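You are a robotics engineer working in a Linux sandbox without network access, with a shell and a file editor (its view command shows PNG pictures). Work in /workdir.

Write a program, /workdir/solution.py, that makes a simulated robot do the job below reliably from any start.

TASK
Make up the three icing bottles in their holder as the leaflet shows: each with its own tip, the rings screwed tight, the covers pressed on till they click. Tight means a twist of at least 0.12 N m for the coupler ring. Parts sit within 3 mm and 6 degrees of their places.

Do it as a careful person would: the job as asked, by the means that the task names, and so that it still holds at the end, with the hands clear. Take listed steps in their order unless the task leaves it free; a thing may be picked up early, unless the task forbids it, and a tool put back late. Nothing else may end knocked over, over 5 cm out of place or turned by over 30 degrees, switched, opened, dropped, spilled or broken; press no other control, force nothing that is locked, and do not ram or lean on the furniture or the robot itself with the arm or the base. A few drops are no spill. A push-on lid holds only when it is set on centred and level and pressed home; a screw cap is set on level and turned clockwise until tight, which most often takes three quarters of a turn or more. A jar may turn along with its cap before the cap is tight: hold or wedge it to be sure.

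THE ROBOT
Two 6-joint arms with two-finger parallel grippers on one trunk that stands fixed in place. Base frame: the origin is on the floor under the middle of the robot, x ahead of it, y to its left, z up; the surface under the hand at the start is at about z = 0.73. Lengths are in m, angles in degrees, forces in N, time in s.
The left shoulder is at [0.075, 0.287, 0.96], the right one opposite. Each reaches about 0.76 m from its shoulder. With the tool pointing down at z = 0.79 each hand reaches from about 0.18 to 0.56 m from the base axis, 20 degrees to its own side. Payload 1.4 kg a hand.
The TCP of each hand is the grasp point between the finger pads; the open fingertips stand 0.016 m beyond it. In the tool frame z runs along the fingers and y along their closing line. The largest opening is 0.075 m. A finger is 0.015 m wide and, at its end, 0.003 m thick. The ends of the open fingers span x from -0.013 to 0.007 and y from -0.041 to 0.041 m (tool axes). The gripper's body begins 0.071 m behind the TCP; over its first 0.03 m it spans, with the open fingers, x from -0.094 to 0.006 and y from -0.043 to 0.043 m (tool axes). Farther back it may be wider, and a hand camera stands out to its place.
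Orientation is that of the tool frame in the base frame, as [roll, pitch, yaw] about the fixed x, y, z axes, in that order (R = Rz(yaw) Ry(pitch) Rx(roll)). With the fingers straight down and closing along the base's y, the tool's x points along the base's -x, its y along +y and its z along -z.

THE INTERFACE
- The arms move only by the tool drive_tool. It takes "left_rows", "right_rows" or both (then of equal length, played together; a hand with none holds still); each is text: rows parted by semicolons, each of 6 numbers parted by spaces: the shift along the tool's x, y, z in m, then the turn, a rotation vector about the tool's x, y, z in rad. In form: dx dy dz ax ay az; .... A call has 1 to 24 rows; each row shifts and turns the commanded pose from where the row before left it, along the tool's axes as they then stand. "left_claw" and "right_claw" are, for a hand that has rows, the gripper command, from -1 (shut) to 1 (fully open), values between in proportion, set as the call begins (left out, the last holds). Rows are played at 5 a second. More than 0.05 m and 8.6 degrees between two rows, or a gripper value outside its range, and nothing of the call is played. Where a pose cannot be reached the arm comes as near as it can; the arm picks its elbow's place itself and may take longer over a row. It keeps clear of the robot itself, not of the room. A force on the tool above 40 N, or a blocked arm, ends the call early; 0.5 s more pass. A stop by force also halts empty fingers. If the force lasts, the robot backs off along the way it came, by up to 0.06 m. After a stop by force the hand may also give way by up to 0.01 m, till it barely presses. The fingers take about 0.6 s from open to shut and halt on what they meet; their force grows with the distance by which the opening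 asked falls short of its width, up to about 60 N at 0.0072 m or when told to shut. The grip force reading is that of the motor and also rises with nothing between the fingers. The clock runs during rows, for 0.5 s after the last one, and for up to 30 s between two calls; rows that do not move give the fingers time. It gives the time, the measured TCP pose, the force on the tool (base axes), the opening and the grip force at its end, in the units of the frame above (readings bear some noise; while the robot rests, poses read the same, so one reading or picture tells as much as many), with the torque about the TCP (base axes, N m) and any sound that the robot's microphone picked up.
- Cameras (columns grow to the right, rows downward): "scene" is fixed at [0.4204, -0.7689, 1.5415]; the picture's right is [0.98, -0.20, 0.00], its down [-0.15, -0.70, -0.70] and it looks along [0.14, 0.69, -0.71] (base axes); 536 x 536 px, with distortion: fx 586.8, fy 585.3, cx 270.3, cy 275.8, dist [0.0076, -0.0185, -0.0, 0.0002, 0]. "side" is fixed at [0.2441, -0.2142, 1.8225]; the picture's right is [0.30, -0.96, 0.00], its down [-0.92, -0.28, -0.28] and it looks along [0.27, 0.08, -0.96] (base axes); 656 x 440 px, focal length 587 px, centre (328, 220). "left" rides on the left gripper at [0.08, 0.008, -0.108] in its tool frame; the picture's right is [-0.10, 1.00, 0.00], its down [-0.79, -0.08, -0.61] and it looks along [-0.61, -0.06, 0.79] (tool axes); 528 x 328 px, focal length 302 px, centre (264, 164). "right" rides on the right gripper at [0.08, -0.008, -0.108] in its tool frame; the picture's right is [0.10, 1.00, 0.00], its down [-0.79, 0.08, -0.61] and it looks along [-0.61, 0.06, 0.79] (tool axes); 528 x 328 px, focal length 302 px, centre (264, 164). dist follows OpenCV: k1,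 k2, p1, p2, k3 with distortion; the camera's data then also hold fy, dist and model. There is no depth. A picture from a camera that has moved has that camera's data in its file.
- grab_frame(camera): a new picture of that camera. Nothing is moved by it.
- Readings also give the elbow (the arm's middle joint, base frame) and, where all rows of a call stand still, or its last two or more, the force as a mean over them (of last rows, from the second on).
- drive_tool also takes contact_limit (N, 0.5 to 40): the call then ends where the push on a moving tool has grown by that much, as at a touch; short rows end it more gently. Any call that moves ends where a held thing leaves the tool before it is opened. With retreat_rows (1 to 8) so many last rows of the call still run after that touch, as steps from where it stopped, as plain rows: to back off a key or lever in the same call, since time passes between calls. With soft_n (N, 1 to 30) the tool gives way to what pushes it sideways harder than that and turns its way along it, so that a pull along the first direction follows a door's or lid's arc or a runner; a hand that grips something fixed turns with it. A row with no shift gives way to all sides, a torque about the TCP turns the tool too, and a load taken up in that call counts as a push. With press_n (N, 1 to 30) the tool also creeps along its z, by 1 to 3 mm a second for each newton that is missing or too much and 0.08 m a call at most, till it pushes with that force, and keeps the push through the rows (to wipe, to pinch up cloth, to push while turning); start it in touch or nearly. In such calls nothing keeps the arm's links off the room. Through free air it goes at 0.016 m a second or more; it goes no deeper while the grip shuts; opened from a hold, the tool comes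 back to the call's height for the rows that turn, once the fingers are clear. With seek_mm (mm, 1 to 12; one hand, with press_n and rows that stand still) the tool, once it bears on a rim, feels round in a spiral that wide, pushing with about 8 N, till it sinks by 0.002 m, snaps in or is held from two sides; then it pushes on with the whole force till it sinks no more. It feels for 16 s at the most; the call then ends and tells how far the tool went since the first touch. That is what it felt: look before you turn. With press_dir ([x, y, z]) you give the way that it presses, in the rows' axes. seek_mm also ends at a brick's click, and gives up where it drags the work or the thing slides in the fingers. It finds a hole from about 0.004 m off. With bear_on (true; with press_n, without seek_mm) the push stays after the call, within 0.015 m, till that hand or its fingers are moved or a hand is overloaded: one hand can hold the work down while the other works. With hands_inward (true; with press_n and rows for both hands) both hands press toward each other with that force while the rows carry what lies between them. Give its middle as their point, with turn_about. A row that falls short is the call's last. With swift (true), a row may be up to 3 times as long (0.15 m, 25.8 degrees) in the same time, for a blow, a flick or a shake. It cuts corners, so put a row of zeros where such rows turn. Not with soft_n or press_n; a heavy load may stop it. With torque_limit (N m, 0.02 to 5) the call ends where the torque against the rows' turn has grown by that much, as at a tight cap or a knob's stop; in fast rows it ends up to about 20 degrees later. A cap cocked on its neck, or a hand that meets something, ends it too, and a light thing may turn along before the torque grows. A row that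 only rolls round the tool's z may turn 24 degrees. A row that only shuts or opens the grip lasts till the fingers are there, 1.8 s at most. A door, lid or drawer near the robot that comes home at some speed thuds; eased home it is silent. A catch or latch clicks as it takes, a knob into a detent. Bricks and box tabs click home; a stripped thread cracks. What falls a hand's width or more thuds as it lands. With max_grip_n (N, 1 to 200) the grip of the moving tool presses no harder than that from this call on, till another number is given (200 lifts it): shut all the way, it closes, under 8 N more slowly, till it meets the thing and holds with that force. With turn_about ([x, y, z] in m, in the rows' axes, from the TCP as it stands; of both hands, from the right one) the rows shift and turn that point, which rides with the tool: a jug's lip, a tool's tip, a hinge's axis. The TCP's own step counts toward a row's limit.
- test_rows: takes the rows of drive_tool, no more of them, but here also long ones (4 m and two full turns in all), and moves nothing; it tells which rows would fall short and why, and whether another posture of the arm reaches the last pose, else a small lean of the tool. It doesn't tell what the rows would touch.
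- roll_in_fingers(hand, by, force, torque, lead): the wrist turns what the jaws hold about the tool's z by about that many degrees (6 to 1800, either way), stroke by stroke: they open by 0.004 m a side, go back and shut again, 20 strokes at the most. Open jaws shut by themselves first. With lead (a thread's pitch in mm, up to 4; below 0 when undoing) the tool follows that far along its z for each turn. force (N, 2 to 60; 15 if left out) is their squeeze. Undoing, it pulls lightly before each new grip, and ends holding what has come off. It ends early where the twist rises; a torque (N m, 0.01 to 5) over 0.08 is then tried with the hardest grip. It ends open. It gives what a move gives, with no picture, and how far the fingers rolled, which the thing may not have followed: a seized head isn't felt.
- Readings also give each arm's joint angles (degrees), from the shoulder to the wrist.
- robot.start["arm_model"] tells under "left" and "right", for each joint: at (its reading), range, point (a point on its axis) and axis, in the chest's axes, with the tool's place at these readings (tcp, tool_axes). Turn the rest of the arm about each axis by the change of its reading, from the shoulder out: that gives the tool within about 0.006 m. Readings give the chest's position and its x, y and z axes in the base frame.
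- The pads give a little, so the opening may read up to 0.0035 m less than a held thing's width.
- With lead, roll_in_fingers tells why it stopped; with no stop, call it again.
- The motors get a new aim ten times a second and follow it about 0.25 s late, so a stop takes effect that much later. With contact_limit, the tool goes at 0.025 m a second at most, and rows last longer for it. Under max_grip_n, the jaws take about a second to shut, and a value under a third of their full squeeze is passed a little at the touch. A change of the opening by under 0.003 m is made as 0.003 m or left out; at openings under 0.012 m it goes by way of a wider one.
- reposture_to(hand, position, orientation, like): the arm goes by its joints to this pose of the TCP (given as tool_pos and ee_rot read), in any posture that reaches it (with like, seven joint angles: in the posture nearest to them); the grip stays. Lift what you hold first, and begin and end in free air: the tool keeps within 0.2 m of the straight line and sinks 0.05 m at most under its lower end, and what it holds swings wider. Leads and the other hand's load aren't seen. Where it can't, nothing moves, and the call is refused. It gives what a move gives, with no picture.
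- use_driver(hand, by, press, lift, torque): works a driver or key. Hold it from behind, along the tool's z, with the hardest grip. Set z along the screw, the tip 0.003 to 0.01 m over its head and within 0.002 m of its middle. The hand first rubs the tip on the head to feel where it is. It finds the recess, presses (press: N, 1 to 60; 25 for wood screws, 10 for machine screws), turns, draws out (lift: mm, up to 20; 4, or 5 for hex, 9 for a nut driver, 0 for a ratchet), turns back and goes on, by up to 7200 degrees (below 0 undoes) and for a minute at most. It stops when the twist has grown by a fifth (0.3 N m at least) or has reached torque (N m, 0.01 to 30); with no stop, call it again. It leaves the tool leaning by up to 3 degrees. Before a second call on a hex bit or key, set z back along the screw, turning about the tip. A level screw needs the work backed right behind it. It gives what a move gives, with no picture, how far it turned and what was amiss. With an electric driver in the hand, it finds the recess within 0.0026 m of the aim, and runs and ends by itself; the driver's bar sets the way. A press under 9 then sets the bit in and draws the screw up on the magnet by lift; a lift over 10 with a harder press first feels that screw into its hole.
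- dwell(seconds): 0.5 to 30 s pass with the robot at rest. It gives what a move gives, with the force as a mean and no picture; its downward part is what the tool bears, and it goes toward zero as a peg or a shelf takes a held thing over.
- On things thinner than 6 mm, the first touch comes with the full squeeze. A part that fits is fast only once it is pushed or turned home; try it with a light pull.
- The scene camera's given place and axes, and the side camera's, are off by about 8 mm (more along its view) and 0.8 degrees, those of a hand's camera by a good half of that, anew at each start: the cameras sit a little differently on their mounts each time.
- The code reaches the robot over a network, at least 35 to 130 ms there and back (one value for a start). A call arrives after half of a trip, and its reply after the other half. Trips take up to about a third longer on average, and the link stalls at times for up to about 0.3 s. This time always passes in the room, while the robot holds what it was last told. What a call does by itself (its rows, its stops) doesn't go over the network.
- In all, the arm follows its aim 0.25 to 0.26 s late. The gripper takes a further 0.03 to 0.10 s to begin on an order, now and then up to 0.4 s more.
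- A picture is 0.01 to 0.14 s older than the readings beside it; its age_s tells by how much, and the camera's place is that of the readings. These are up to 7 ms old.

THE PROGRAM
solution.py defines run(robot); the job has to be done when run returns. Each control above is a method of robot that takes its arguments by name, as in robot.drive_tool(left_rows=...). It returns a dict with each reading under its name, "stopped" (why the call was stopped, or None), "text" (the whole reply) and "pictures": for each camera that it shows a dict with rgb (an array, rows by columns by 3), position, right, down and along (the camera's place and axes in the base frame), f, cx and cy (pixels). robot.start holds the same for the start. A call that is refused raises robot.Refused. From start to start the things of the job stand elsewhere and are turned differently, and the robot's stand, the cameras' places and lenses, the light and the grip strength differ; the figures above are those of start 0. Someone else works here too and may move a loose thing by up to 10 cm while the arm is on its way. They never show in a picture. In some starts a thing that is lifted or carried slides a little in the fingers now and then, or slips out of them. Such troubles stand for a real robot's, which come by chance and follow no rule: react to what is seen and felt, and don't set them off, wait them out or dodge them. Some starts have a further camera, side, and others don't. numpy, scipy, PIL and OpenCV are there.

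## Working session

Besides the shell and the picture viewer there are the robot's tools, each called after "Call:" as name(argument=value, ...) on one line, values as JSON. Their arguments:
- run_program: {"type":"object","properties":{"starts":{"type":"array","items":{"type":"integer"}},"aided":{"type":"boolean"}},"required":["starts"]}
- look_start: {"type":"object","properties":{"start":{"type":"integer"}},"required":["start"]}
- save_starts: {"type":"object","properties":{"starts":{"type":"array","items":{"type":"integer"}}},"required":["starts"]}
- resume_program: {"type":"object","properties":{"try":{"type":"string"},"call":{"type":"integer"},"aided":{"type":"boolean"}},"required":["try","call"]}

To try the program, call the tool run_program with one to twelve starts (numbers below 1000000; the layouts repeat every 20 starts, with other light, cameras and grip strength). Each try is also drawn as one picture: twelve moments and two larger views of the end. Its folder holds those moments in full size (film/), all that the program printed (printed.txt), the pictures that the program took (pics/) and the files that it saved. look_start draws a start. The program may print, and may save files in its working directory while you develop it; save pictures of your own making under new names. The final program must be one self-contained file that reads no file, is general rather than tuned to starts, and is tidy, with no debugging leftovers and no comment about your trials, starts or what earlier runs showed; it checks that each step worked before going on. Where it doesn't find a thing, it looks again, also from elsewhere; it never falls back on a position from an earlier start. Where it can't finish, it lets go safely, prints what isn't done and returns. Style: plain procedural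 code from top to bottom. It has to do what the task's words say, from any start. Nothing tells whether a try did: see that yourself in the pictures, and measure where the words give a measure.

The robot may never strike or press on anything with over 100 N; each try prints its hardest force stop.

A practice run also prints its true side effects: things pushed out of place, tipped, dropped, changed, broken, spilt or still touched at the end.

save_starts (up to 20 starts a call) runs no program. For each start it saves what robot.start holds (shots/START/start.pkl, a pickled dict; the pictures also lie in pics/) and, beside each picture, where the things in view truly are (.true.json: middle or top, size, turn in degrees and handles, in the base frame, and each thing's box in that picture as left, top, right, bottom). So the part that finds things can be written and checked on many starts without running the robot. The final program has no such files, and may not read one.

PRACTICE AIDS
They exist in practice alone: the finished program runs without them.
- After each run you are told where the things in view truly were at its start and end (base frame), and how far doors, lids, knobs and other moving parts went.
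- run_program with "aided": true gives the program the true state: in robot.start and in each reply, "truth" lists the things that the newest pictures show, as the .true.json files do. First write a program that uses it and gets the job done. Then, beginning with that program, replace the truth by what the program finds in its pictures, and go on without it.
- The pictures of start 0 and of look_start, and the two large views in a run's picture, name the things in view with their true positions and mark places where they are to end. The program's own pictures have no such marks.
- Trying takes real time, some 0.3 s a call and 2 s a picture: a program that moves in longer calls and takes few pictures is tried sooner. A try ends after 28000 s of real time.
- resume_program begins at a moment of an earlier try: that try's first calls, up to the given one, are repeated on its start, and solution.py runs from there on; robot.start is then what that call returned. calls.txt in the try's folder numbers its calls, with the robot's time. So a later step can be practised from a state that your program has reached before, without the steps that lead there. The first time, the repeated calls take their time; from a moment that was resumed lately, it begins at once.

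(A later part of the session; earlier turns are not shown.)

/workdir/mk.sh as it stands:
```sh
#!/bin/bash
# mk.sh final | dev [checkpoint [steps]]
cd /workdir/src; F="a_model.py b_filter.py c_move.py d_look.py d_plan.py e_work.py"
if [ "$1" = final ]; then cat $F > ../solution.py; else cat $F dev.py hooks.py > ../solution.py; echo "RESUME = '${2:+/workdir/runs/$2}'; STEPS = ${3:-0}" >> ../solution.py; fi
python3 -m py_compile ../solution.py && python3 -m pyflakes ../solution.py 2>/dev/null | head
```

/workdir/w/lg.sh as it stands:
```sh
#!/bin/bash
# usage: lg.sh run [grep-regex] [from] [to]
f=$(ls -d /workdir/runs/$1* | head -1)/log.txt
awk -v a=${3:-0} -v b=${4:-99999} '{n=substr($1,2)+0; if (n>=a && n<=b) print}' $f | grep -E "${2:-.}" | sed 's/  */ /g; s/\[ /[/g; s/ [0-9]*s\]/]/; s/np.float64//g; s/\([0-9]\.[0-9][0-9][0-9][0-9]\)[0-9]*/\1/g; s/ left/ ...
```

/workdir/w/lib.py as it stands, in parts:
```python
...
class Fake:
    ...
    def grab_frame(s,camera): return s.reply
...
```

View /workdir/w/m.png

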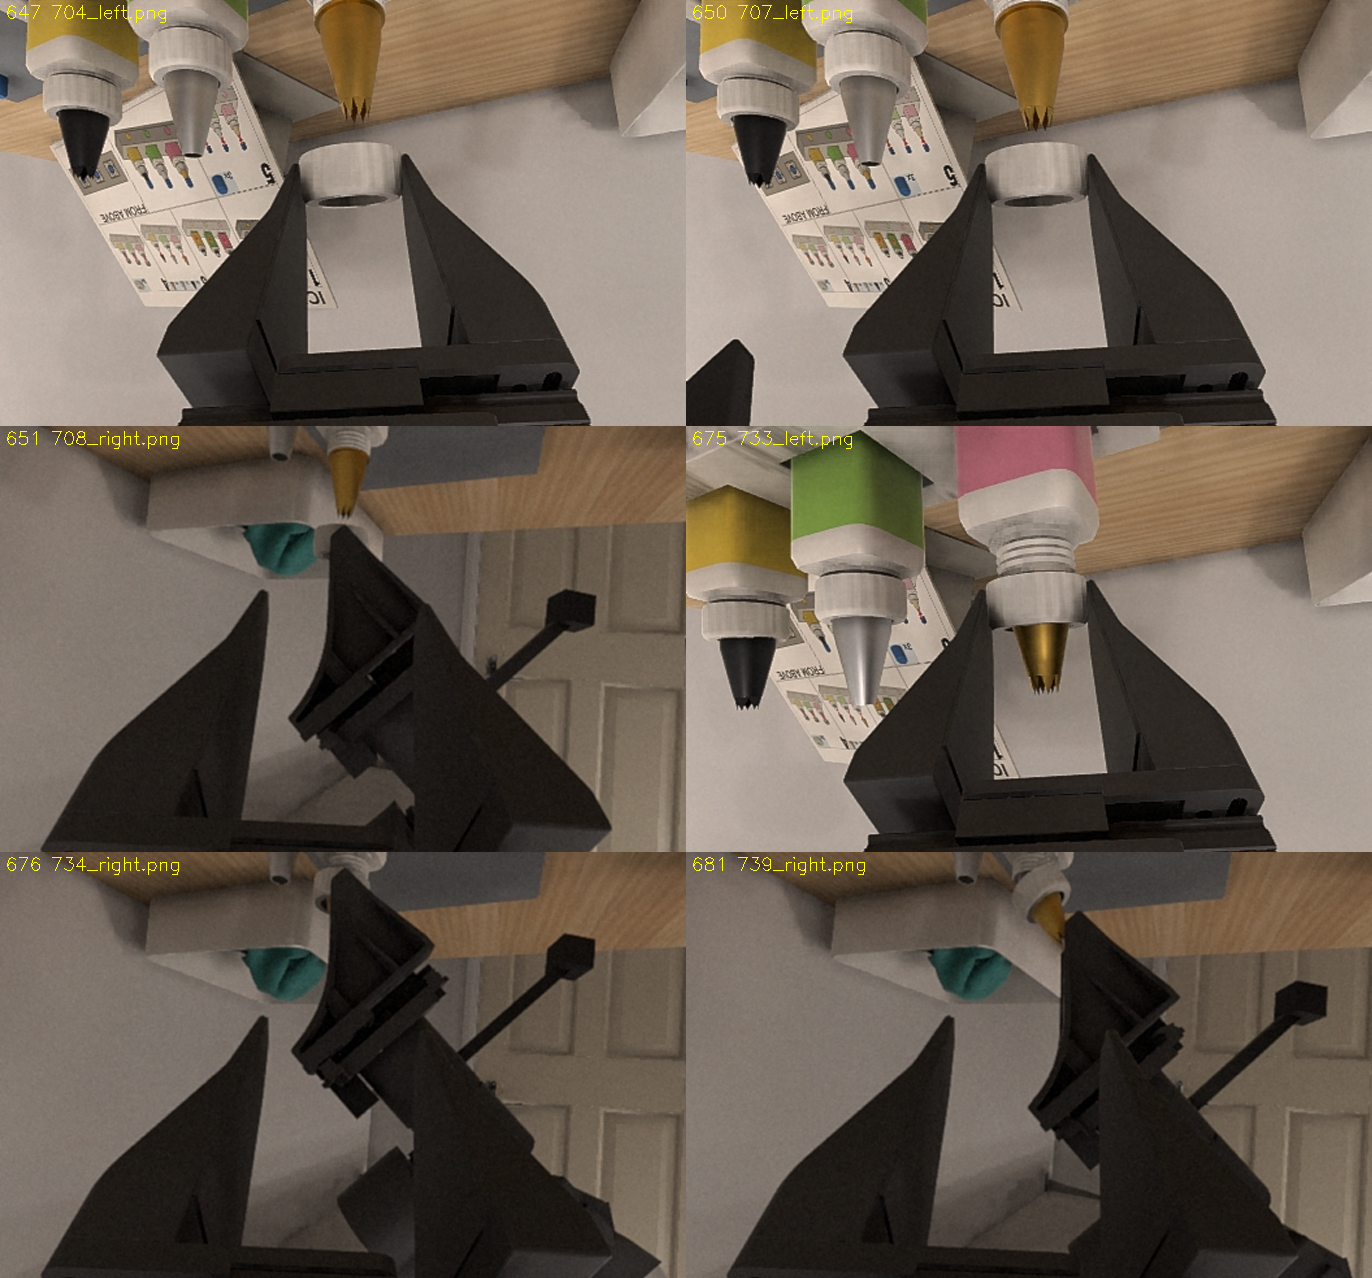

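```bash
cd /workdir && cat > w/pz.py <<'E'
import sys,glob,cv2,numpy as np,os
run,cols,scale=sys.argv[1],int(sys.argv[2]),float(sys.argv[3])
d=sorted(glob.glob('/workdir/runs/%s*'%run))[0]
calls=[int(l.split()[0]) for l in open(d+'/calls.txt') if 'grab_frame' in l]
fs=sorted([f for f in glob.glob(d+'/pics/*.png') if not os.path.basename(f).startswith('000')],key=lambda f:int(os.path.basename(f).split('_')[0]))
M=dict(zip(calls,fs)); ims=[]
for a in sys.argv[4:]:
    n,x,y=map(int,a.split(','))
    im=np.pad(cv2.imread(M[n]),((70,70),(70,70),(0,0)))[y:y+140,x+15:x+125]
    im=cv2.resize((255*(im/255)**0.7).astype(np.uint8),None,fx=scale,fy=scale,interpolation=cv2.INTER_CUBIC)
    cv2.putText(im,str(n),(5,18),0,0.6,(0,255,255),1); ims.append(im)
while len(ims)%cols: ims.append(0*ims[0])
cv2.imwrite('/workdir/w/m.png',np.vstack([np.hstack(ims[i:i+cols]) for i in range(0,len(ims),cols)]))
E
python3 w/pz.py 026_start321 4 3.2 650,268,70 651,266,70 675,272,140 676,266,70 680,272,70 681,266,70 684,272,70 685,266,70; ./mk.sh dev
```

```text
(no output)
```

View /workdir/w/m.png

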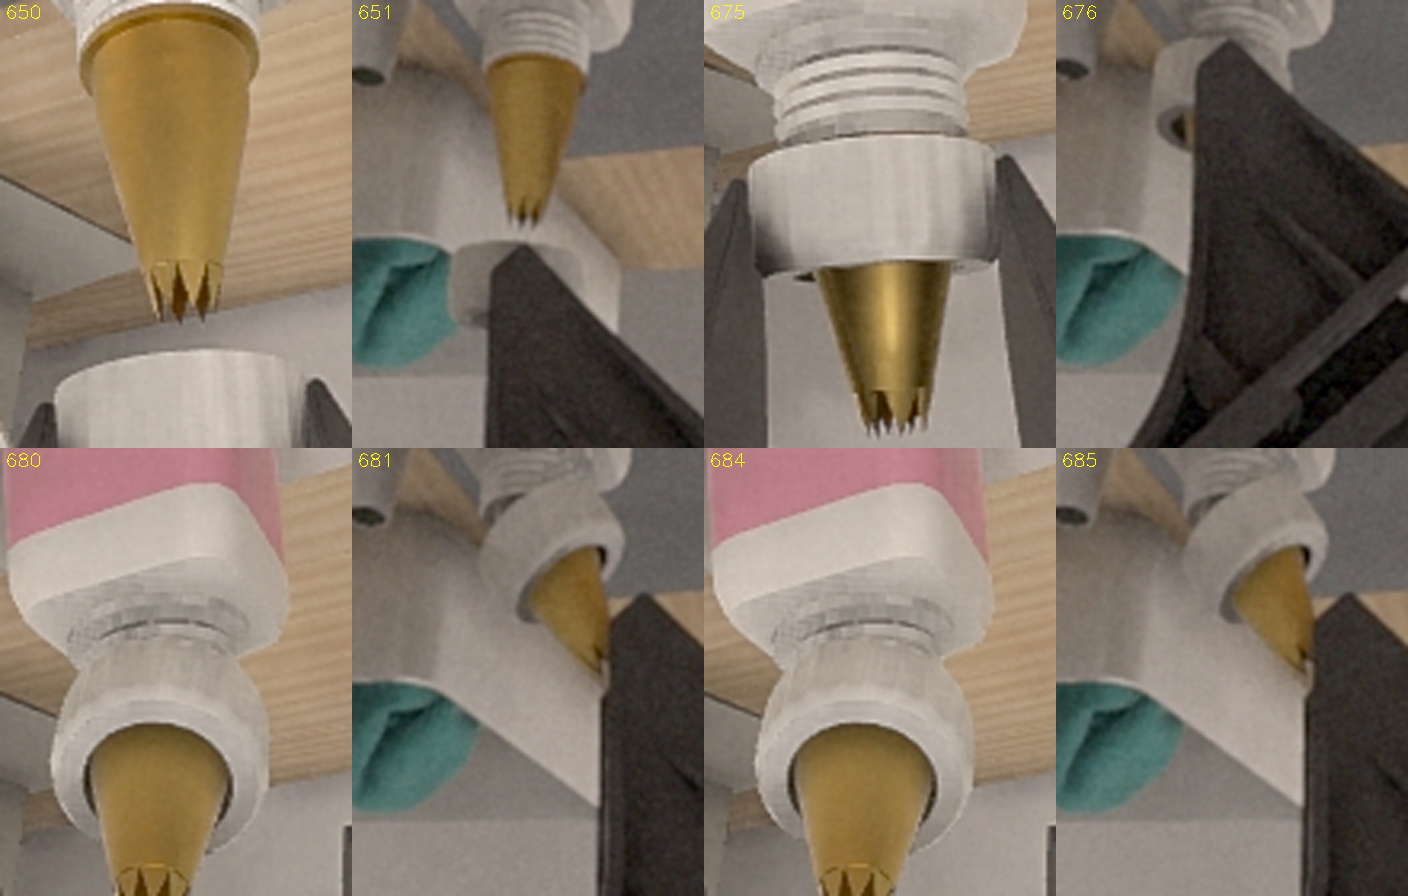

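Call:
run_program(starts=[321], aided=true)

```text
start 321: the program ran to its end; ended at 900 s after 496 calls; force stops 0; side effects: none; picture: runs/027_start321/film.png
truly, at the start (base frame, m): marble bottle holder middle [0.532, 0.035, 0.761], turned -90.0 degrees; pink icing bottle middle [0.582, 0.335, 0.793], turned -84.0 degrees; gold piping tip middle [0.597, -0.15, 0.759], turned -90.0 degrees; green icing bottle middle [0.542, 0.235, 0.793], turned -99.0 degrees; silver piping tip middle [0.447, -0.15, 0.759], turned -90.0 degrees; yellow icing bottle middle [0.472, 0.335, 0.793], turned -76.0 degrees; black piping tip middle [0.522, -0.15, 0.759], turned -90.0 degrees; coupler ring middle [0.447, -0.22, 0.746], turned 180.0 degrees; tip cover middle [0.447, -0.285, 0.748], turned 180.0 degrees; coupler ring middle [0.522, -0.22, 0.746], turned 180.0 degrees; tip cover middle [0.522, -0.285, 0.748], turned 180.0 degrees; coupler ring middle [0.597, -0.22, 0.746], turned 180.0 degrees; tip cover middle [0.597, -0.285, 0.748], turned 180.0 degrees; bottle board middle [0.522, 0.035, 0.734], turned -90.0 degrees
truly, at the end (base frame, m): marble bottle holder middle [0.532, 0.035, 0.761], turned -90.0 degrees; pink icing bottle middle [0.532, 0.117, 0.802], turned -90.0 degrees; gold piping tip middle [0.681, -0.152, 0.739], turned 36.0 degrees; green icing bottle middle [0.532, 0.035, 0.802], turned -90.0 degrees; silver piping tip middle [0.532, 0.035, 0.868], turned -62.0 degrees; yellow icing bottle middle [0.532, -0.048, 0.802], turned -90.0 degrees; black piping tip middle [0.532, -0.047, 0.868], turned -82.0 degrees; coupler ring middle [0.447, -0.22, 0.746], turned 180.0 degrees; tip cover middle [0.447, -0.285,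 0.748], turned 180.0 degrees; coupler ring middle [0.522, -0.22, 0.746], turned 180.0 degrees; tip cover middle [0.522, -0.285, 0.748], turned 180.0 degrees; coupler ring middle [0.597, -0.22, 0.746], turned 180.0 degrees; tip cover middle [0.597, -0.285, 0.748], turned 180.0 degrees; bottle board middle [0.522, 0.035, 0.734], turned -90.0 degrees
Stopped: the gold tip is not to be found
Not done: gold tip onto the pink bottle, ring 1 onto the yellow bottle, ring 3 onto the green bottle, ring 2 onto the pink bottle, cover 3 onto the yellow bottle, cover 2 onto the green bottle, cover 1 onto the pink bottle
```

```bash
cd /workdir && W=230 w/lg.sh 027_start321 "PART|FAULT|TROUBLE|REPLY|set_jaws|plan_carry| est |lower|sits" 26 300 | head -110
```

```text
[26] PART yellow bottle cp 26
[26] plan_carry (0) yellow bottle ('left', (40.0), (14.0), (-0.0))
[29] yb est [471.8 335.2 793.5] lean 0.0 true-est [0.2 -0.2 -0.5] yaw -76.0 tilt 0
[31] yb est [471.8 335.4 793.5] lean 0.0 true-est [0.2 -0.4 -0.5] yaw -76.0 tilt 0
[35] set_jaws (1) L at [471.3 331.1 802.7] yaw 13.8 lean 140.0 lag [-0.1 0.4 -2. ] [0.2 0.1 0.1] F [0.9, -0.1, 0.9] w 42.4 g 25.6
[37] find (0) holder beat 0.60 -> {} ho est [532. 35. 761.] lean 0.0 true-est [0. 0. -0.] yaw -90.0 tilt 0
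[37] yb est [471.6 335.5 811.2] lean 0.1 true-est [0.4 -1.5 -0.2] yaw -76.0 tilt 0
[39] yb est [534.5 -46.9 854.9] lean 0.3 true-est [-0.5 -0.1 0.1] yaw -90.0 tilt 0
[42] find (0) black tip beat 0.59 -> {} bt est [521.6 -149.7 759. ] lean 0.0 true-est [0.4 -0.3 0. ] yaw -90.0 tilt 0
[42] yb est [535.3 -46.4 846.8] lean 0.4 true-est [-2.3 0.4 0.2] yaw -90.0 tilt 0
[43] yb est [533.5 -46.4 847.2] lean 0.2 true-est [-0.5 0.4 -0.2] yaw -90.0 tilt 0
[65] lower (20) bearing 18.4 L at [529.4 -53.4 812.2] yaw 0.2 lean 139.9 miss [-1.1 0.8 -6.7] [0.2 0.3 0.1] lag [1.5 -0.3 -5.4] [-0.2 -0.5 0.1] F [-0.9, 1.1, 3.6] w 42.4 g 26.3
[66] yb est [532.6 -48.7 802.5] lean 0.6 true-est [-0.6 -0.3 0.5] yaw -90.0 tilt 0
[67] yb est [532.2 -48.7 802.5] lean 0.4 true-est [-0.2 -0.3 0.5] yaw -90.0 tilt 0
[71] look sits_right L [0.6 0.8 -0.9] [0.1 0.1 0.1] ho:78 bo:88 r1:83 r3:59 c3:94 yb:70 bt:71 gt:78 0.7s
[71] yb est [531.5 -48.1 802.5] lean 0.7 true-est [0.5 0.1 -0.5] yaw -90.0 tilt 0
[72] find (0) pink bottle beat 0.62 -> {} pb est [582. 335.2 793.5] lean 0.0 true-est [0. -0.2 -0.5] yaw -84.0 tilt 0
[72] look sits_right R [-1.2 0.5 0.7] [0.1 -0. -0.1] ho:77 bo:81 yb:73 pb:46 0.9s
[72] yb est [532. -48.1 802.3] lean 0.6 true-est [0. 0.1 -0.3] yaw -90.0 tilt 0
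[72] sits_right (2) yellow bottle True [0.2 -0.6 -0.2] [0.5 -0.2 0.8]
[72] PART green bottle cp 72
[74] plan_carry (0) green bottle ('left', (25.0), (-9.0), (-0.0))
[77] gb est [541.9 235.5 793.5] lean 0.0 true-est [0.1 -0.5 -0.5] yaw -99.0 tilt 0
[79] gb est [541.9 235.4 793.5] lean 0.0 true-est [0.1 -0.4 -0.5] yaw -99.0 tilt 0
[83] set_jaws (1) L at [539.7 231.9 802.7] yaw -9.1 lean 155.0 lag [0.1 -1.6 -1.9] [0.4 0.2 -0.2] F [-1.7, -0.8, -0.3] w 42.4 g 31.8
[85] gb est [542.2 235.5 807.2] lean 0.5 true-est [-1.2 -0.5 0.8] yaw -99.0 tilt 0
[87] gb est [535.4 31.1 855. ] lean 0.7 true-est [-2.4 -0.1 1. ] yaw -90.0 tilt 1
[90] gb est [534.4 31.9 847.7] lean 0.4 true-est [-2.4 0.1 1.3] yaw -90.0 tilt 1
[91] gb est [532.7 32. 849. ] lean 0.3 true-est [-0.7 -0. 0. ] yaw -90.0 tilt 1
[116] lower (19) bearing 17.2 L at [527. 29.4 811. ] yaw -0.4 lean 154.6 miss [0.6 0. -5. ] [-0. 0. 0.] lag [4.4 -1.3 -7.7] [-0.2 -0.7 0.1] F [-2.5, 1.8, 3.8] w 42.2 g 30.7
[117] gb est [531.9 34.6 801.7] lean 0.3 true-est [-0.9 -0.6 1.3] yaw -90.0 tilt 0
[118] gb est [531.5 34.6 802.1] lean 0.4 true-est [-0.5 -0.6 0.9] yaw -90.0 tilt 0
[122] look sits_right L [0.5 0.5 -0.8] [0.1 0. 0.2] ho:82 bo:87 r1:60 yb:69 bt:89 gb:69 gt:77 0.7s
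[122] gb est [531.6 34.7 802.3] lean 0.2 true-est [-0.6 -0.7 -0.3] yaw -90.0 tilt 0
[123] look sits_right R [-1. 0.1 0.7] [0.1 0. -0.2] ho:69 bo:76 yb:72 gb:67 pb:69 0.8s
[123] gb est [531.6 34.7 802.2] lean 0.2 true-est [-0.6 -0.7 -0.2] yaw -90.0 tilt 0
[123] sits_right (2) green bottle True [-0.3 -0.1 -0.3] [0.2 -0.1 0.3]
[123] PART pink bottle cp 123
[125] plan_carry (0) pink bottle ('left', (20.0), (5.0), (-0.0))
[128] pb est [581.5 335.1 793.5] lean 0.0 true-est [0.5 -0.1 -0.5] yaw -84.0 tilt 0
[130] pb est [581.9 335.4 793.5] lean 0.0 true-est [0.1 -0.4 -0.5] yaw -84.0 tilt 0
[133] set_jaws (1) L at [580. 330.7 801.4] yaw 5.8 lean 159.8 lag [-0.1 -1.5 -0.1] [0.4 0.3 -0.2] F [-1.1, 0.0, 0.4] w 42.4 g 26.4
[135] pb est [582. 336.7 808.6] lean 0.2 true-est [-1. -0.7 0.4] yaw -84.0 tilt 0
[137] pb est [532.7 115. 855.6] lean 0.9 true-est [-1.7 0. 1.4] yaw -90.0 tilt 1
[140] pb est [534.2 114.6 852.6] lean 1.1 true-est [-2.2 -0.6 1.4] yaw -90.0 tilt 1
[141] pb est [533. 114.8 853.8] lean 1.1 true-est [-1. -0.8 0.2] yaw -90.0 tilt 1
[162] lower (18) bearing 17.5 L at [527.4 110.5 811.1] yaw -0.5 lean 159.5 miss [0.7 1. -5.9] [-0. 0.2 0.2] lag [5.6 -1. -9.6] [-0.5 -1. -0.1] F [2.1, -1.2, 4.7] w 42.4 g 26.2
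[163] pb est [532.1 117.2 801.7] lean 0.4 true-est [-1.1 -0.2 1.3] yaw -90.0 tilt 0
[164] pb est [531.4 117.3 802.3] lean 0.4 true-est [-0.4 -0.3 0.7] yaw -90.0 tilt 0
[168] look sits_right L [0.6 0.3 -0.2] [-0. 0. -0.] ho:79 bo:81 yb:69 gb:66 pb:69 0.6s
[168] pb est [531.7 117.3 802.4] lean 0.2 true-est [0.3 -0.3 -0.4] yaw -90.0 tilt 0
[169] look sits_right R [-0.9 0.2 0.8] [0.1 -0. -0.1] ho:62 bo:80 yb:69 gb:71 pb:63 0.6s
[169] pb est [531.6 117.3 802.4] lean 0.1 true-est [0.4 -0.3 -0.4] yaw -90.0 tilt 0
[169] sits_right (2) pink bottle True [-0.3 0.3 -0.1] [-0. -0.1 0.1]
[169] PART black tip cp 169
[171] plan_carry (0) black tip ('right', np.int64(25), np.int64(10), np.int64(20))
[174] bt est [521.8 -150.1 758.9] lean 0.0 true-est [0.2 0.1 0.1] yaw -90.0 tilt 0
[176] bt est [521.6 -150.1 758.9] lean 0.0 true-est [0.4 0.1 0.1] yaw -90.0 tilt 0
[179] set_jaws (1) R at [512.2 -156.7 760.8] yaw 9.8 lean 155.2 lag [0.8 -0.4 -1.8] [-0.1 -0.1 -0.1] F [0.4, 0.5, 0.6] w 23.0 g 6.7
[181] find (0) silver tip beat 0.64 -> {} st est [447. -150.1 758.8] lean 0.0 true-est [0. 0.1 0.2] yaw -90.0 tilt 0
[181] bt est [517.6 -151.3 773.3] lean 0.8 true-est [0.4 0.3 -0.3] yaw -90.0 tilt 0
[183] bt est [531.6 -49.9 895.6] lean 1.0 true-est [0.4 -0.1 0.4] yaw -80.0 tilt 1
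[186] bt est [531.5 -49.6 889.1] lean 0.6 true-est [0.5 0.6 -0.1] yaw -80.0 tilt 1
[187] bt est [532. -49.4 888.6] lean 0.3 true-est [0. 0.4 0.4] yaw -80.0 tilt 1
[201] lower (11) bearing 17.5 R at [526.2 -55.6 867.5] yaw 20.0 lean 156.4 miss [-2. -0.2 -4.5] [-0.3 0.5 -0. ] lag [-5.4 -2. -17.6] [-0.9 1.8 -0.1] F [-0.6, 0.5, 4.7] w 23.0 g 6.3
[202] bt est [532.4 -47.4 866.6] lean 1.0 true-est [0.6 0.4 1.4] yaw -82.0 tilt 0
[203] bt est [532.5 -47.4 867.1] lean 1.3 true-est [0.5 0.4 0.9] yaw -82.0 tilt 0
[207] look sits_right R [-0. 0. -0.6] [-0.1 0.2 -0. ] ho:67 bo:78 yb:76 bt:81 gb:75 pb:71 gt:65 0.8s
[207] bt est [532.1 -47.3 867.6] lean 0.2 true-est [-0.1 0.3 0.4] yaw -82.0 tilt 0
[208] look sits_right L [0.5 0.1 -0.4] [0. 0.1 -0.1] ho:76 bo:86 r2:80 r3:74 c1:92 c2:92 yb:74 bt:84 gb:81 st:84 gt:51 0.8s
[208] bt est [532.2 -47.2 867.5] lean 0.2 true-est [-0.2 0.2 0.5] yaw -82.0 tilt 0
[208] sits_right (2) black tip True [0.2 0.7 0.4] [-0.2 -0. -0. ]
[208] PART silver tip cp 208
[210] plan_carry (0) silver tip ('left', np.int64(30), np.int64(-40), np.int64(-30))
[213] find (0) silver tip beat 0.23 -> {} st est [447.1 -150.1 758.8] lean 0.0 true-est [88.9 -5.9 0.2] yaw -91.0 tilt 0
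[213] st est [447.1 -150.1 758.8] lean 0.0 true-est [88.9 -5.9 0.2] yaw -91.0 tilt 0
[213] TROUBLE the silver tip is not where it was
[218] find (0) silver tip beat 0.00 -> 0.62 st est [535.6 -156.1 758.8] lean 0.0 true-est [0.4 0.1 0.2] yaw -91.0 tilt 0
[219] plan_carry (0) silver tip ('right', np.int64(30), np.int64(0), np.int64(30))
[222] st est [535.8 -156. 758.8] lean 0.0 true-est [0.2 0. 0.2] yaw -91.0 tilt 0
[224] st est [535.6 -156.1 758.8] lean 0.0 true-est [0.4 0.1 0.2] yaw -91.0 tilt 0
[227] set_jaws (1) R at [527.2 -161.6 761. ] yaw 0.1 lean 149.9 lag [-0.4 -0.3 -1.2] [-0.2 0.1 -0.2] F [-0.3, 0.7, 1.0] w 23.4 g 7.0
[229] st est [533.2 -157. 772.6] lean 0.2 true-est [0.8 0. 0.4] yaw -92.0 tilt 0
[231] st est [530.1 36.8 893.9] lean 1.1 true-est [0.9 0.2 0.1] yaw -62.0 tilt 0
[234] st est [530.2 37. 890. ] lean 0.8 true-est [0.8 1. 0. ] yaw -62.0 tilt 1
[235] st est [530.7 37.4 889.5] lean 0.4 true-est [0.3 0.6 0.5] yaw -62.0 tilt 1
[248] lower (11) bearing 16.2 R at [526.2 27.9 869. ] yaw 30.1 lean 150.8 miss [-0.8 -1.3 -5.6] [-0.4 0.5 -0.1] lag [-4.1 -4.6 -16.3] [-1.6 1.7 -0.1] F [-0.2, 0.2, 3.8] w 23.4 g 6.8
[249] st est [532.4 35. 867.6] lean 1.0 true-est [0.6 0. 0.4] yaw -62.0 tilt 0
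[250] st est [532.5 35. 867.5] lean 0.8 true-est [0.5 -0. 0.5] yaw -62.0 tilt 0
[254] look sits_right R [-0.4 -0.2 -0.8] [-0. 0.1 -0.2] ho:68 bo:80 yb:61 bt:72 gb:73 st:75 pb:71 1.0s
[254] st est [531.1 34.4 867.3] lean 0.3 true-est [0.9 0.6 0.7] yaw -62.0 tilt 0
[255] look sits_right L [-0. -0.2 -0.3] [0. 0.1 -0. ] ho:66 bo:83 r2:83 r3:81 c1:92 c2:93 yb:83 bt:95 gb:75 st:82 pb:82 0.8s
[255] st est [531.7 34.7 867.1] lean 0.4 true-est [0.3 0.3 0.9] yaw -62.0 tilt 0
[255] sits_right (2) silver tip True [0.2 0.1 -0. ] [0.2 -0.2 -0. ]
[255] PART gold tip cp 255
[257] plan_carry (0) gold tip ('right', np.int64(45), np.int64(10), np.int64(30))
[260] gt est [596.8 -149.9 758.7] lean 0.0 true-est [0.2 -0.1 0.3] yaw -90.0 tilt 0
[262] gt est [598.1 -149.9 758.7] lean 0.0 true-est [-1.1 -0.1 0.3] yaw -90.0 tilt 0
[265] set_jaws (1) R at [588.8 -157. 760.1] yaw 9.9 lean 134.6 lag [-1.5 -0.2 -2.4] [-0.2 0.3 -0.1] F [-0.9, 0.3, 0.6] w 22.8 g 6.6
[267] gt est [593.6 -150.3 771.6] lean 0.4 true-est [0.4 0.3 0.4] yaw -91.0 tilt 1
[268] REPLY drive_tool stopped in row 6 (right hand): the held thing L the tool; the commanded pose is now the measured one ['stopped in row 6 (right hand): the held thing left the tool; the commanded pose is now the measured one'
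[268] TROUBLE the gold tip slipped out
```

```bash
cd /workdir && cat > w/probe.py <<'E'
def run(robot):
    s = robot.start
    print({k: s.get(k) for k in ("clock", "left_tool_pos", "left_ee_rot", "left_width", "left_ft_force", "left_finger_force")})
    r = robot.grab_frame(camera="left")
    robot.grab_frame(camera="right")
    for t in r["truth"]:
        if abs(t["centre"][1] - 0.117) < 0.03: print({k: t[k] for k in ("name", "centre", "yaw", "tilt")})
E
cp w/probe.py solution.py
```

```text
(no output)
```

Call:
resume_program(try="026_start321", call=651, aided=true)

```text
start 321: the program ran to its end; ended at 1093 s after 2 calls; force stops 0; side effects: coupler pink is still touched; picture: runs/028_start321/film.png
truly, at the start (base frame, m): marble bottle holder middle [0.532, 0.035, 0.761], turned -90.0 degrees; pink icing bottle middle [0.582, 0.335, 0.793], turned -84.0 degrees; gold piping tip middle [0.597, -0.15, 0.759], turned -90.0 degrees; green icing bottle middle [0.542, 0.235, 0.793], turned -99.0 degrees; silver piping tip middle [0.447, -0.15, 0.759], turned -90.0 degrees; yellow icing bottle middle [0.472, 0.335, 0.793], turned -76.0 degrees; black piping tip middle [0.522, -0.15, 0.759], turned -90.0 degrees; coupler ring middle [0.447, -0.22, 0.746], turned 180.0 degrees; tip cover middle [0.447, -0.285, 0.748], turned 180.0 degrees; coupler ring middle [0.522, -0.22, 0.746], turned 180.0 degrees; tip cover middle [0.522, -0.285, 0.748], turned 180.0 degrees; coupler ring middle [0.597, -0.22, 0.746], turned 180.0 degrees; tip cover middle [0.597, -0.285, 0.748], turned 180.0 degrees; bottle board middle [0.522, 0.035, 0.734], turned -90.0 degrees
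truly, at the end (base frame, m): marble bottle holder middle [0.532, 0.035, 0.761], turned -90.0 degrees; pink icing bottle middle [0.533, 0.117, 0.802], turned -90.0 degrees; gold piping tip middle [0.532, 0.117, 0.868], turned -80.0 degrees; green icing bottle middle [0.532, 0.034, 0.802], turned -91.0 degrees; silver piping tip middle [0.531, 0.034, 0.868], turned -78.0 degrees; yellow icing bottle middle [0.532, -0.047, 0.802], turned -91.0 degrees; black piping tip middle [0.533, -0.047, 0.868], turned -61.0 degrees; coupler ring middle [0.532, 0.115, 0.908], turned -150.0 degrees; tip cover middle [0.447, -0.285, 0.748], turned 180.0 degrees; coupler ring middle [0.532, 0.034, 0.844], turned -169.0 degrees; tip cover middle [0.522, -0.285, 0.748], turned 180.0 degrees; coupler ring middle [0.532, -0.047, 0.844], turned -156.0 degrees; tip cover middle [0.597, -0.285, 0.748], turned 180.0 degrees; bottle board middle [0.522, 0.035, 0.734], turned -90.0 degrees; icing bottle leaflet middle [0.807, -0.248, 0.863], turned -79.0 degrees
{'clock': 1092.7, 'left_tool_pos': [0.5261, 0.1163, 0.9184], 'left_ee_rot': [176.9, 45.8, 157.9], 'left_width': 0.0368, 'left_ft_force': [-1.2, 0.5, 0.4], 'left_finger_force': 15.1}
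{'name': 'pink icing bottle', 'centre': [0.533, 0.117, 0.802], 'yaw': -90.0, 'tilt': 0}
{'name': 'gold piping tip', 'centre': [0.532, 0.117, 0.868], 'yaw': -80.0, 'tilt': 0}
{'name': 'coupler ring', 'centre': [0.532, 0.115, 0.908], 'yaw': -150.0, 'tilt': 0}
```

Call:
resume_program(try="026_start321", call=665, aided=true)

```text
start 321: the program ran to its end; ended at 1107 s after 2 calls; force stops 0; side effects: coupler pink is still touched; picture: runs/029_start321/film.png
truly, at the start (base frame, m): marble bottle holder middle [0.532, 0.035, 0.761], turned -90.0 degrees; pink icing bottle middle [0.582, 0.335, 0.793], turned -84.0 degrees; gold piping tip middle [0.597, -0.15, 0.759], turned -90.0 degrees; green icing bottle middle [0.542, 0.235, 0.793], turned -99.0 degrees; silver piping tip middle [0.447, -0.15, 0.759], turned -90.0 degrees; yellow icing bottle middle [0.472, 0.335, 0.793], turned -76.0 degrees; black piping tip middle [0.522, -0.15, 0.759], turned -90.0 degrees; coupler ring middle [0.447, -0.22, 0.746], turned 180.0 degrees; tip cover middle [0.447, -0.285, 0.748], turned 180.0 degrees; coupler ring middle [0.522, -0.22, 0.746], turned 180.0 degrees; tip cover middle [0.522, -0.285, 0.748], turned 180.0 degrees; coupler ring middle [0.597, -0.22, 0.746], turned 180.0 degrees; tip cover middle [0.597, -0.285, 0.748], turned 180.0 degrees; bottle board middle [0.522, 0.035, 0.734], turned -90.0 degrees
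truly, at the end (base frame, m): marble bottle holder middle [0.532, 0.035, 0.761], turned -90.0 degrees; pink icing bottle middle [0.533, 0.117, 0.802], turned -90.0 degrees; gold piping tip middle [0.532, 0.117, 0.868], turned -80.0 degrees; green icing bottle middle [0.532, 0.034, 0.802], turned -91.0 degrees; silver piping tip middle [0.531, 0.034, 0.868], turned -78.0 degrees; yellow icing bottle middle [0.532, -0.047, 0.802], turned -91.0 degrees; black piping tip middle [0.533, -0.047, 0.868], turned -61.0 degrees; coupler ring middle [0.532, 0.117, 0.867], turned -150.0 degrees; tip cover middle [0.447, -0.285, 0.748], turned 180.0 degrees; coupler ring middle [0.532, 0.034, 0.844], turned -169.0 degrees; tip cover middle [0.522, -0.285, 0.748], turned 180.0 degrees; coupler ring middle [0.532, -0.047, 0.844], turned -156.0 degrees; tip cover middle [0.597, -0.285, 0.748], turned 180.0 degrees; bottle board middle [0.522, 0.035, 0.734], turned -90.0 degrees; icing bottle leaflet middle [0.807, -0.248, 0.863], turned -79.0 degrees
{'clock': 1106.7, 'left_tool_pos': [0.5265, 0.1177, 0.8776], 'left_ee_rot': [176.5, 45.4, 157.8], 'left_width': 0.0368, 'left_ft_force': [-0.4, 0.0, 1.0], 'left_finger_force': 14.5}
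{'name': 'pink icing bottle', 'centre': [0.533, 0.117, 0.802], 'yaw': -90.0, 'tilt': 0}
{'name': 'gold piping tip', 'centre': [0.532, 0.117, 0.868], 'yaw': -80.0, 'tilt': 0}
{'name': 'coupler ring', 'centre': [0.532, 0.117, 0.867], 'yaw': -150.0, 'tilt': 0}
```

Call:
resume_program(try="026_start321", call=674, aided=true)

```text
start 321: the program ran to its end; ended at 1116 s after 2 calls; force stops 0; side effects: coupler pink is still touched; picture: runs/030_start321/film.png
truly, at the start (base frame, m): marble bottle holder middle [0.532, 0.035, 0.761], turned -90.0 degrees; pink icing bottle middle [0.582, 0.335, 0.793], turned -84.0 degrees; gold piping tip middle [0.597, -0.15, 0.759], turned -90.0 degrees; green icing bottle middle [0.542, 0.235, 0.793], turned -99.0 degrees; silver piping tip middle [0.447, -0.15, 0.759], turned -90.0 degrees; yellow icing bottle middle [0.472, 0.335, 0.793], turned -76.0 degrees; black piping tip middle [0.522, -0.15, 0.759], turned -90.0 degrees; coupler ring middle [0.447, -0.22, 0.746], turned 180.0 degrees; tip cover middle [0.447, -0.285, 0.748], turned 180.0 degrees; coupler ring middle [0.522, -0.22, 0.746], turned 180.0 degrees; tip cover middle [0.522, -0.285, 0.748], turned 180.0 degrees; coupler ring middle [0.597, -0.22, 0.746], turned 180.0 degrees; tip cover middle [0.597, -0.285, 0.748], turned 180.0 degrees; bottle board middle [0.522, 0.035, 0.734], turned -90.0 degrees
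truly, at the end (base frame, m): marble bottle holder middle [0.532, 0.035, 0.761], turned -90.0 degrees; pink icing bottle middle [0.533, 0.116, 0.803], turned -90.0 degrees; gold piping tip middle [0.534, 0.116, 0.868], turned -79.0 degrees; green icing bottle middle [0.532, 0.034, 0.802], turned -91.0 degrees; silver piping tip middle [0.531, 0.034, 0.868], turned -78.0 degrees; yellow icing bottle middle [0.533, -0.047, 0.802], turned -91.0 degrees; black piping tip middle [0.533, -0.047, 0.868], turned -61.0 degrees; coupler ring middle [0.534, 0.116, 0.854], turned -150.0 degrees; tip cover middle [0.447, -0.285, 0.748], turned 180.0 degrees; coupler ring middle [0.532, 0.034, 0.844], turned -169.0 degrees; tip cover middle [0.522, -0.285, 0.748], turned 180.0 degrees; coupler ring middle [0.533, -0.047, 0.844], turned -156.0 degrees; tip cover middle [0.597, -0.285, 0.748], turned 180.0 degrees; bottle board middle [0.522, 0.035, 0.734], turned -90.0 degrees; icing bottle leaflet middle [0.807, -0.248, 0.863], turned -79.0 degrees
{'clock': 1115.8, 'left_tool_pos': [0.5281, 0.1166, 0.8633], 'left_ee_rot': [176.9, 45.8, 158.1], 'left_width': 0.0368, 'left_ft_force': [-1.1, 0.3, 3.6], 'left_finger_force': 14.5}
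{'name': 'pink icing bottle', 'centre': [0.533, 0.116, 0.803], 'yaw': -90.0, 'tilt': 1}
{'name': 'gold piping tip', 'centre': [0.534, 0.116, 0.868], 'yaw': -79.0, 'tilt': 1}
{'name': 'coupler ring', 'centre': [0.534, 0.116, 0.854], 'yaw': -150.0, 'tilt': 1}
```

```bash
cd /workdir && ls runs/030_start321/pics | tail; python3 - <<'E'
import cv2,glob,numpy as np
a=sorted(glob.glob('runs/030_start321/pics/*left.png'))[-1]; b=sorted(glob.glob('runs/030_start321/pics/*right.png'))[-1]
ims=[cv2.imread(f) for f in ('runs/026_start321/pics/733_left.png','runs/026_start321/pics/734_right.png',a,b)]
cv2.imwrite('w/m.png',cv2.resize(np.vstack([np.hstack(ims[:2]),np.hstack(ims[2:])]),None,fx=1.25,fy=1.25))
E
sed -n '674,682p' runs/026_start321/calls.txt
```

```text
737_left.json
737_left.png
738_right.json
738_right.png
674 1115.8 s drive_tool
675 1115.9 s grab_frame
676 1116.2 s grab_frame
677 1118.2 s drive_tool
678 1119.2 s drive_tool
679 1121.2 s drive_tool
680 1121.3 s grab_frame
681 1121.7 s grab_frame
682 1122.3 s grab_frame
```

View /workdir/w/m.png

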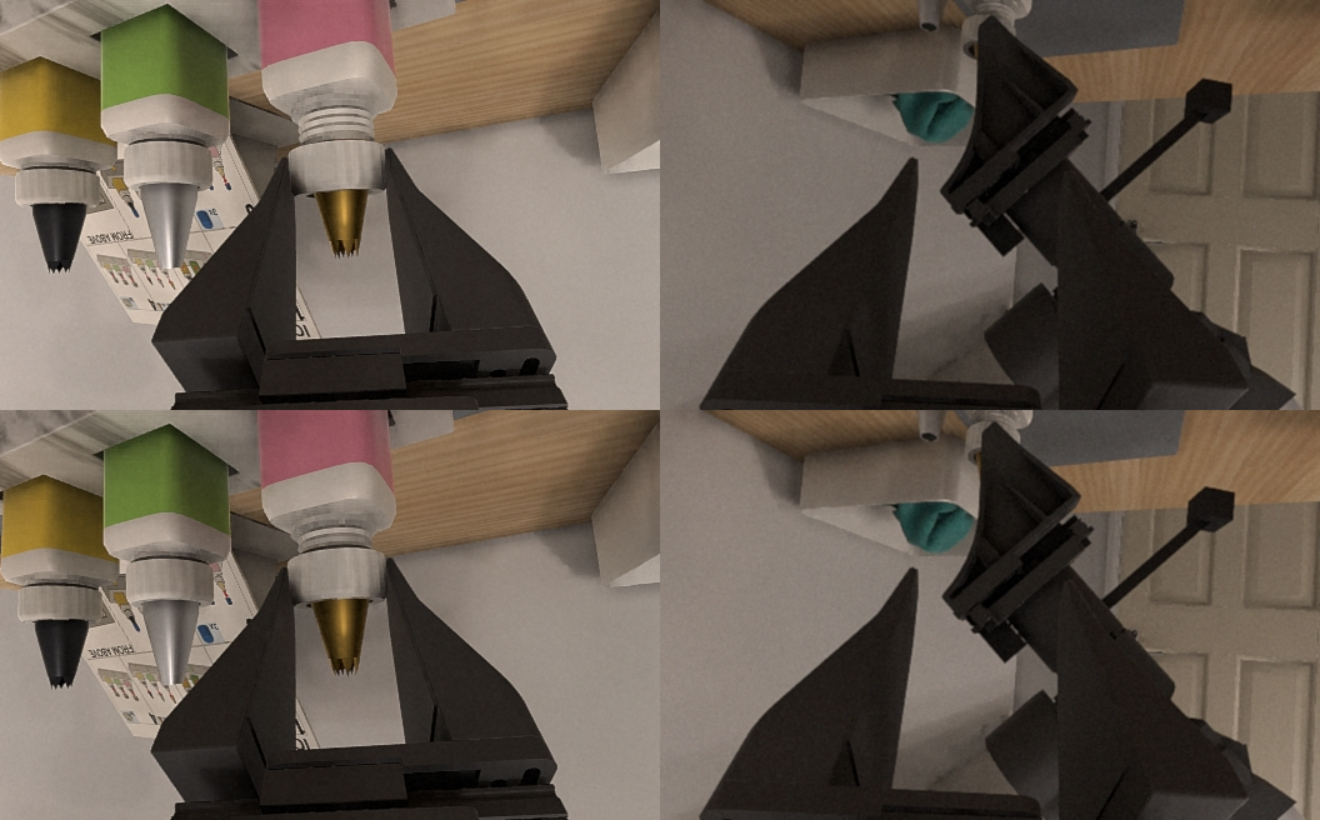

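```bash
cd /workdir && cat w/t20.py; python3 w/t20.py 2>&1 | tail -40; grep -n -i "slid\|slip" runs/02[3457]_*/log.txt | grep -v "FAULT" | cut -c1-140 | head -40
```

```text
exec(open('/workdir/w/lib.py').read())
import re
# change of the held thing's estimated link from the look after lifting to the last look before lowering, and the final error
for run in sys.argv[1:]:
  for d in sorted(glob.glob('/workdir/runs/%s*'%run)):
    L=open(d+'/log.txt').read().split('\n'); first={}; out=[]
    for i,l in enumerate(L):
        m=re.match(r'\[(\d+) \d+s\] look (put|take) (\w+)',l)
        if not m: continue
        w=pickle.load(open(d+'/st/%04d.pkl'%int(m[1]),'rb'))[0]
        for n in HANDS:
            t=w[n]["held"]
            if t:
                first.setdefault(t["name"],[]).append(t["link"])
    for k,v in first.items():
        g=max((gap(v[1],x) for x in v[1:]),key=lambda g:norm(g[:3])/.002+np.degrees(norm(g[3:]))/3)
        if norm(g[:3])>.003 or np.degrees(norm(g[3:]))>4: out.append("%s %s"%(short(k),tw(g)))
    print(d[-8:],out)
runs/025_start200/log.txt:153:[230 324s] TROUBLE the silver tip slipped out
runs/025_start200/log.txt:196:[290 423s] TROUBLE the gold tip slipped out
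runs/025_start201/log.txt:442:[679 1124s] TROUBLE the ring 2 slipped out
runs/025_start201/log.txt:554:[844 1454s] TROUBLE the cover 3 slipped out
runs/025_start202/log.txt:67:[89 138s] TROUBLE the green bottle slipped out
runs/025_start202/log.txt:169:[246 361s] TROUBLE the silver tip slipped out
runs/025_start202/log.txt:211:[308 463s] TROUBLE the gold tip slipped out
runs/025_start202/log.txt:253:[372 565s] TROUBLE the ring 2 slipped out
runs/025_start202/log.txt:493:[732 1272s] TROUBLE the ring 1 slipped out
runs/025_start203/log.txt:40:[41 70s] TROUBLE the yellow bottle slipped out
runs/025_start203/log.txt:148:[208 290s] TROUBLE the black tip slipped out
runs/025_start203/log.txt:232:[318 465s] TROUBLE the gold tip slipped out
runs/025_start203/log.txt:643:[961 1611s] TROUBLE the cover 1 slipped out
runs/025_start204/log.txt:97:[132 190s] TROUBLE the pink bottle slipped out
runs/025_start204/log.txt:250:[353 516s] TROUBLE the ring 2 slipped out
runs/025_start204/log.txt:370:[536 867s] TROUBLE the ring 3 slipped out
runs/025_start204/log.txt:496:[730 1242s] TROUBLE the ring 1 slipped out
runs/025_start205/log.txt:131:[178 258s] TROUBLE the black tip slipped out
runs/025_start206/log.txt:68:[88 140s] TROUBLE the green bottle slipped out
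runs/025_start206/log.txt:433:[653 1161s] TROUBLE the ring 2 slipped out
runs/025_start206/log.txt:557:[858 1540s] TROUBLE the cover 3 slipped out
runs/025_start207/log.txt:96:[116 176s] TROUBLE the green bottle slipped out
runs/025_start209/log.txt:38:[40 69s] TROUBLE the yellow bottle slipped out
runs/025_start209/log.txt:645:[983 1702s] TROUBLE the cover 1 slipped out
runs/025_start211/log.txt:150:[216 324s] TROUBLE the black tip slipped out
runs/025_start212/log.txt:125:[184 265s] TROUBLE the black tip slipped out
runs/027_start321/log.txt:188:[268 397s] TROUBLE the gold tip slipped out
```

```bash
cd /workdir && python3 w/t20.py 019 023 024 025 027 2>&1 | sed 's/  */ /g' | cut -c1-260; grep -c "FAULT drop" runs/025*/log.txt | tr '\n' ' '; for d in runs/025*; do echo $d $(grep -E "FAULT drop|slipped out" $d/log.txt | sed 's/\[[0-9]* [0-9]*s\]//; s/TROUBLE the//; s/slipped out/!/; s/FAULT drop/D/' | tr '\n' ';'); done
```

```text
9_start0 ['yb [-0.3 -0.3 6.7] [ 0.2 -1.4 0. ]', 'bt [-1.1 0.3 1.4] [-1.2 -3.6 1.7]', 'c2 [-5.1 0.1 -1.3] [ 0. -3.5 0.1]']
9_start3 ['st [-5.2 -0.4 2.3] [ 0.9 -1.1 1.4]']
3_start1 ['gt [ 1.1 3.7 -1.8] [ 0. -0.7 0.2]', 'r1 [0.7 0.3 1.6] [42.6 0.5 41.4]']
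3_start2 ['yb [-2.5 -0.6 8.2] [ 0.4 -4.2 0. ]', 'st [-2.9 -0.1 1.3] [ 0.1 -4.7 -0.1]']
3_start4 ['st [-2.5 0.2 -0.7] [ -0.4 -12.2 0.4]', 'gt [-3.9 0.3 4.1] [ 0.2 4.4 -0.1]']
3_start5 []
3_start6 ['st [-2.4 0.1 0.4] [-0.5 -4.3 0. ]', 'r3 [-1.8 -0. 0.7] [0.1 4.3 0.5]']
3_start7 ['st [ 2.4 -0.8 -4.5] [ 1.2 -0. 1.9]', 'gt [-0.7 -0.4 8.9] [-25.8 -27. -43.4]']
3_start8 ['st [-5.8 0.2 1.1] [-0.2 -6. -0.7]', 'gt [-2.2 0.1 -1.1] [39.4 0.9 46.2]', 'r2 [-4.9 0.1 4.3] [ 1. -7.4 0.7]']
3_start9 ['gt [-1.4 -0.2 3.2] [-0.1 0.4 -0. ]', 'r2 [-2.7 0.6 1.4] [ 6.9 -0.5 7.3]']
start100 ['yb [-1.4 -1.1 10.3] [ 0.9 -3.3 0.2]']
start101 []
start102 []
start103 ['yb [0.2 0.2 7.4] [-0.5 0.6 -0.2]', 'gt [2.1 0. 2.9] [0.4 3.7 0.8]', 'r2 [-2. 0.3 0.7] [-0.4 4.1 0.6]']
start104 []
start105 []
start106 ['yb [-1.3 -0.8 7.3] [ 0.7 -3.7 0.1]']
start107 []
start111 ['r1 [ 0.4 -0.1 -0.2] [ 0.7 5.3 -0.7]']
start112 ['yb [ 0.3 1.4 -4. ] [-0.3 -0.7 1.4]']
start117 ['yb [ 4. -0.8 11.1] [ 0.7 -2.8 0.1]', 'st [-4.7 -0.1 2. ] [ 1. 0.7 -0.5]']
start118 []
Traceback (most recent call last):
 File "/workdir/w/t20.py", line 16, in <module>
 g=max((gap(v[1],x) for x in v[1:]),key=lambda g:norm(g[:3])/.002+np.degrees(norm(g[3:]))/3)
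ValueError: max() iterable argument is empty
runs/025_start200/log.txt:2 runs/025_start201/log.txt:2 runs/025_start202/log.txt:5 runs/025_start203/log.txt:4 runs/025_start204/log.txt:4 runs/025_start205/log.txt:1 runs/025_start206/log.txt:3 runs/025_start207/log.txt:1 runs/025_start208/log.txt:0 runs/025_start209/log.txt:2 runs/025_start211/log.txt:1 runs/025_start212/log.txt:0 runs/025_start200 D silver tip; silver tip !; D gold tip; gold tip !;
runs/025_start201 D ring 2; ring 2 !; D cover 3; cover 3 !;
runs/025_start202 D green bottle; green bottle !; D silver tip; silver tip !; D gold tip; gold tip !; D ring 2; ring 2 !; D ring 1; ring 1 !;
runs/025_start203 D yellow bottle; yellow bottle !; D black tip; black tip !; D gold tip; gold tip !; D cover 1; cover 1 !;
runs/025_start204 D pink bottle; pink bottle !; D ring 2; ring 2 !; D ring 3; ring 3 !; D ring 1; ring 1 !;
runs/025_start205 D black tip; black tip !;
runs/025_start206 D green bottle; green bottle !; D ring 2; ring 2 !; D cover 3; cover 3 !;
runs/025_start207 D green bottle; green bottle !;
runs/025_start208
runs/025_start209 D yellow bottle; yellow bottle !; D cover 1; cover 1 !;
runs/025_start211 D black tip; black tip !;
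runs/025_start212 black tip !;
```

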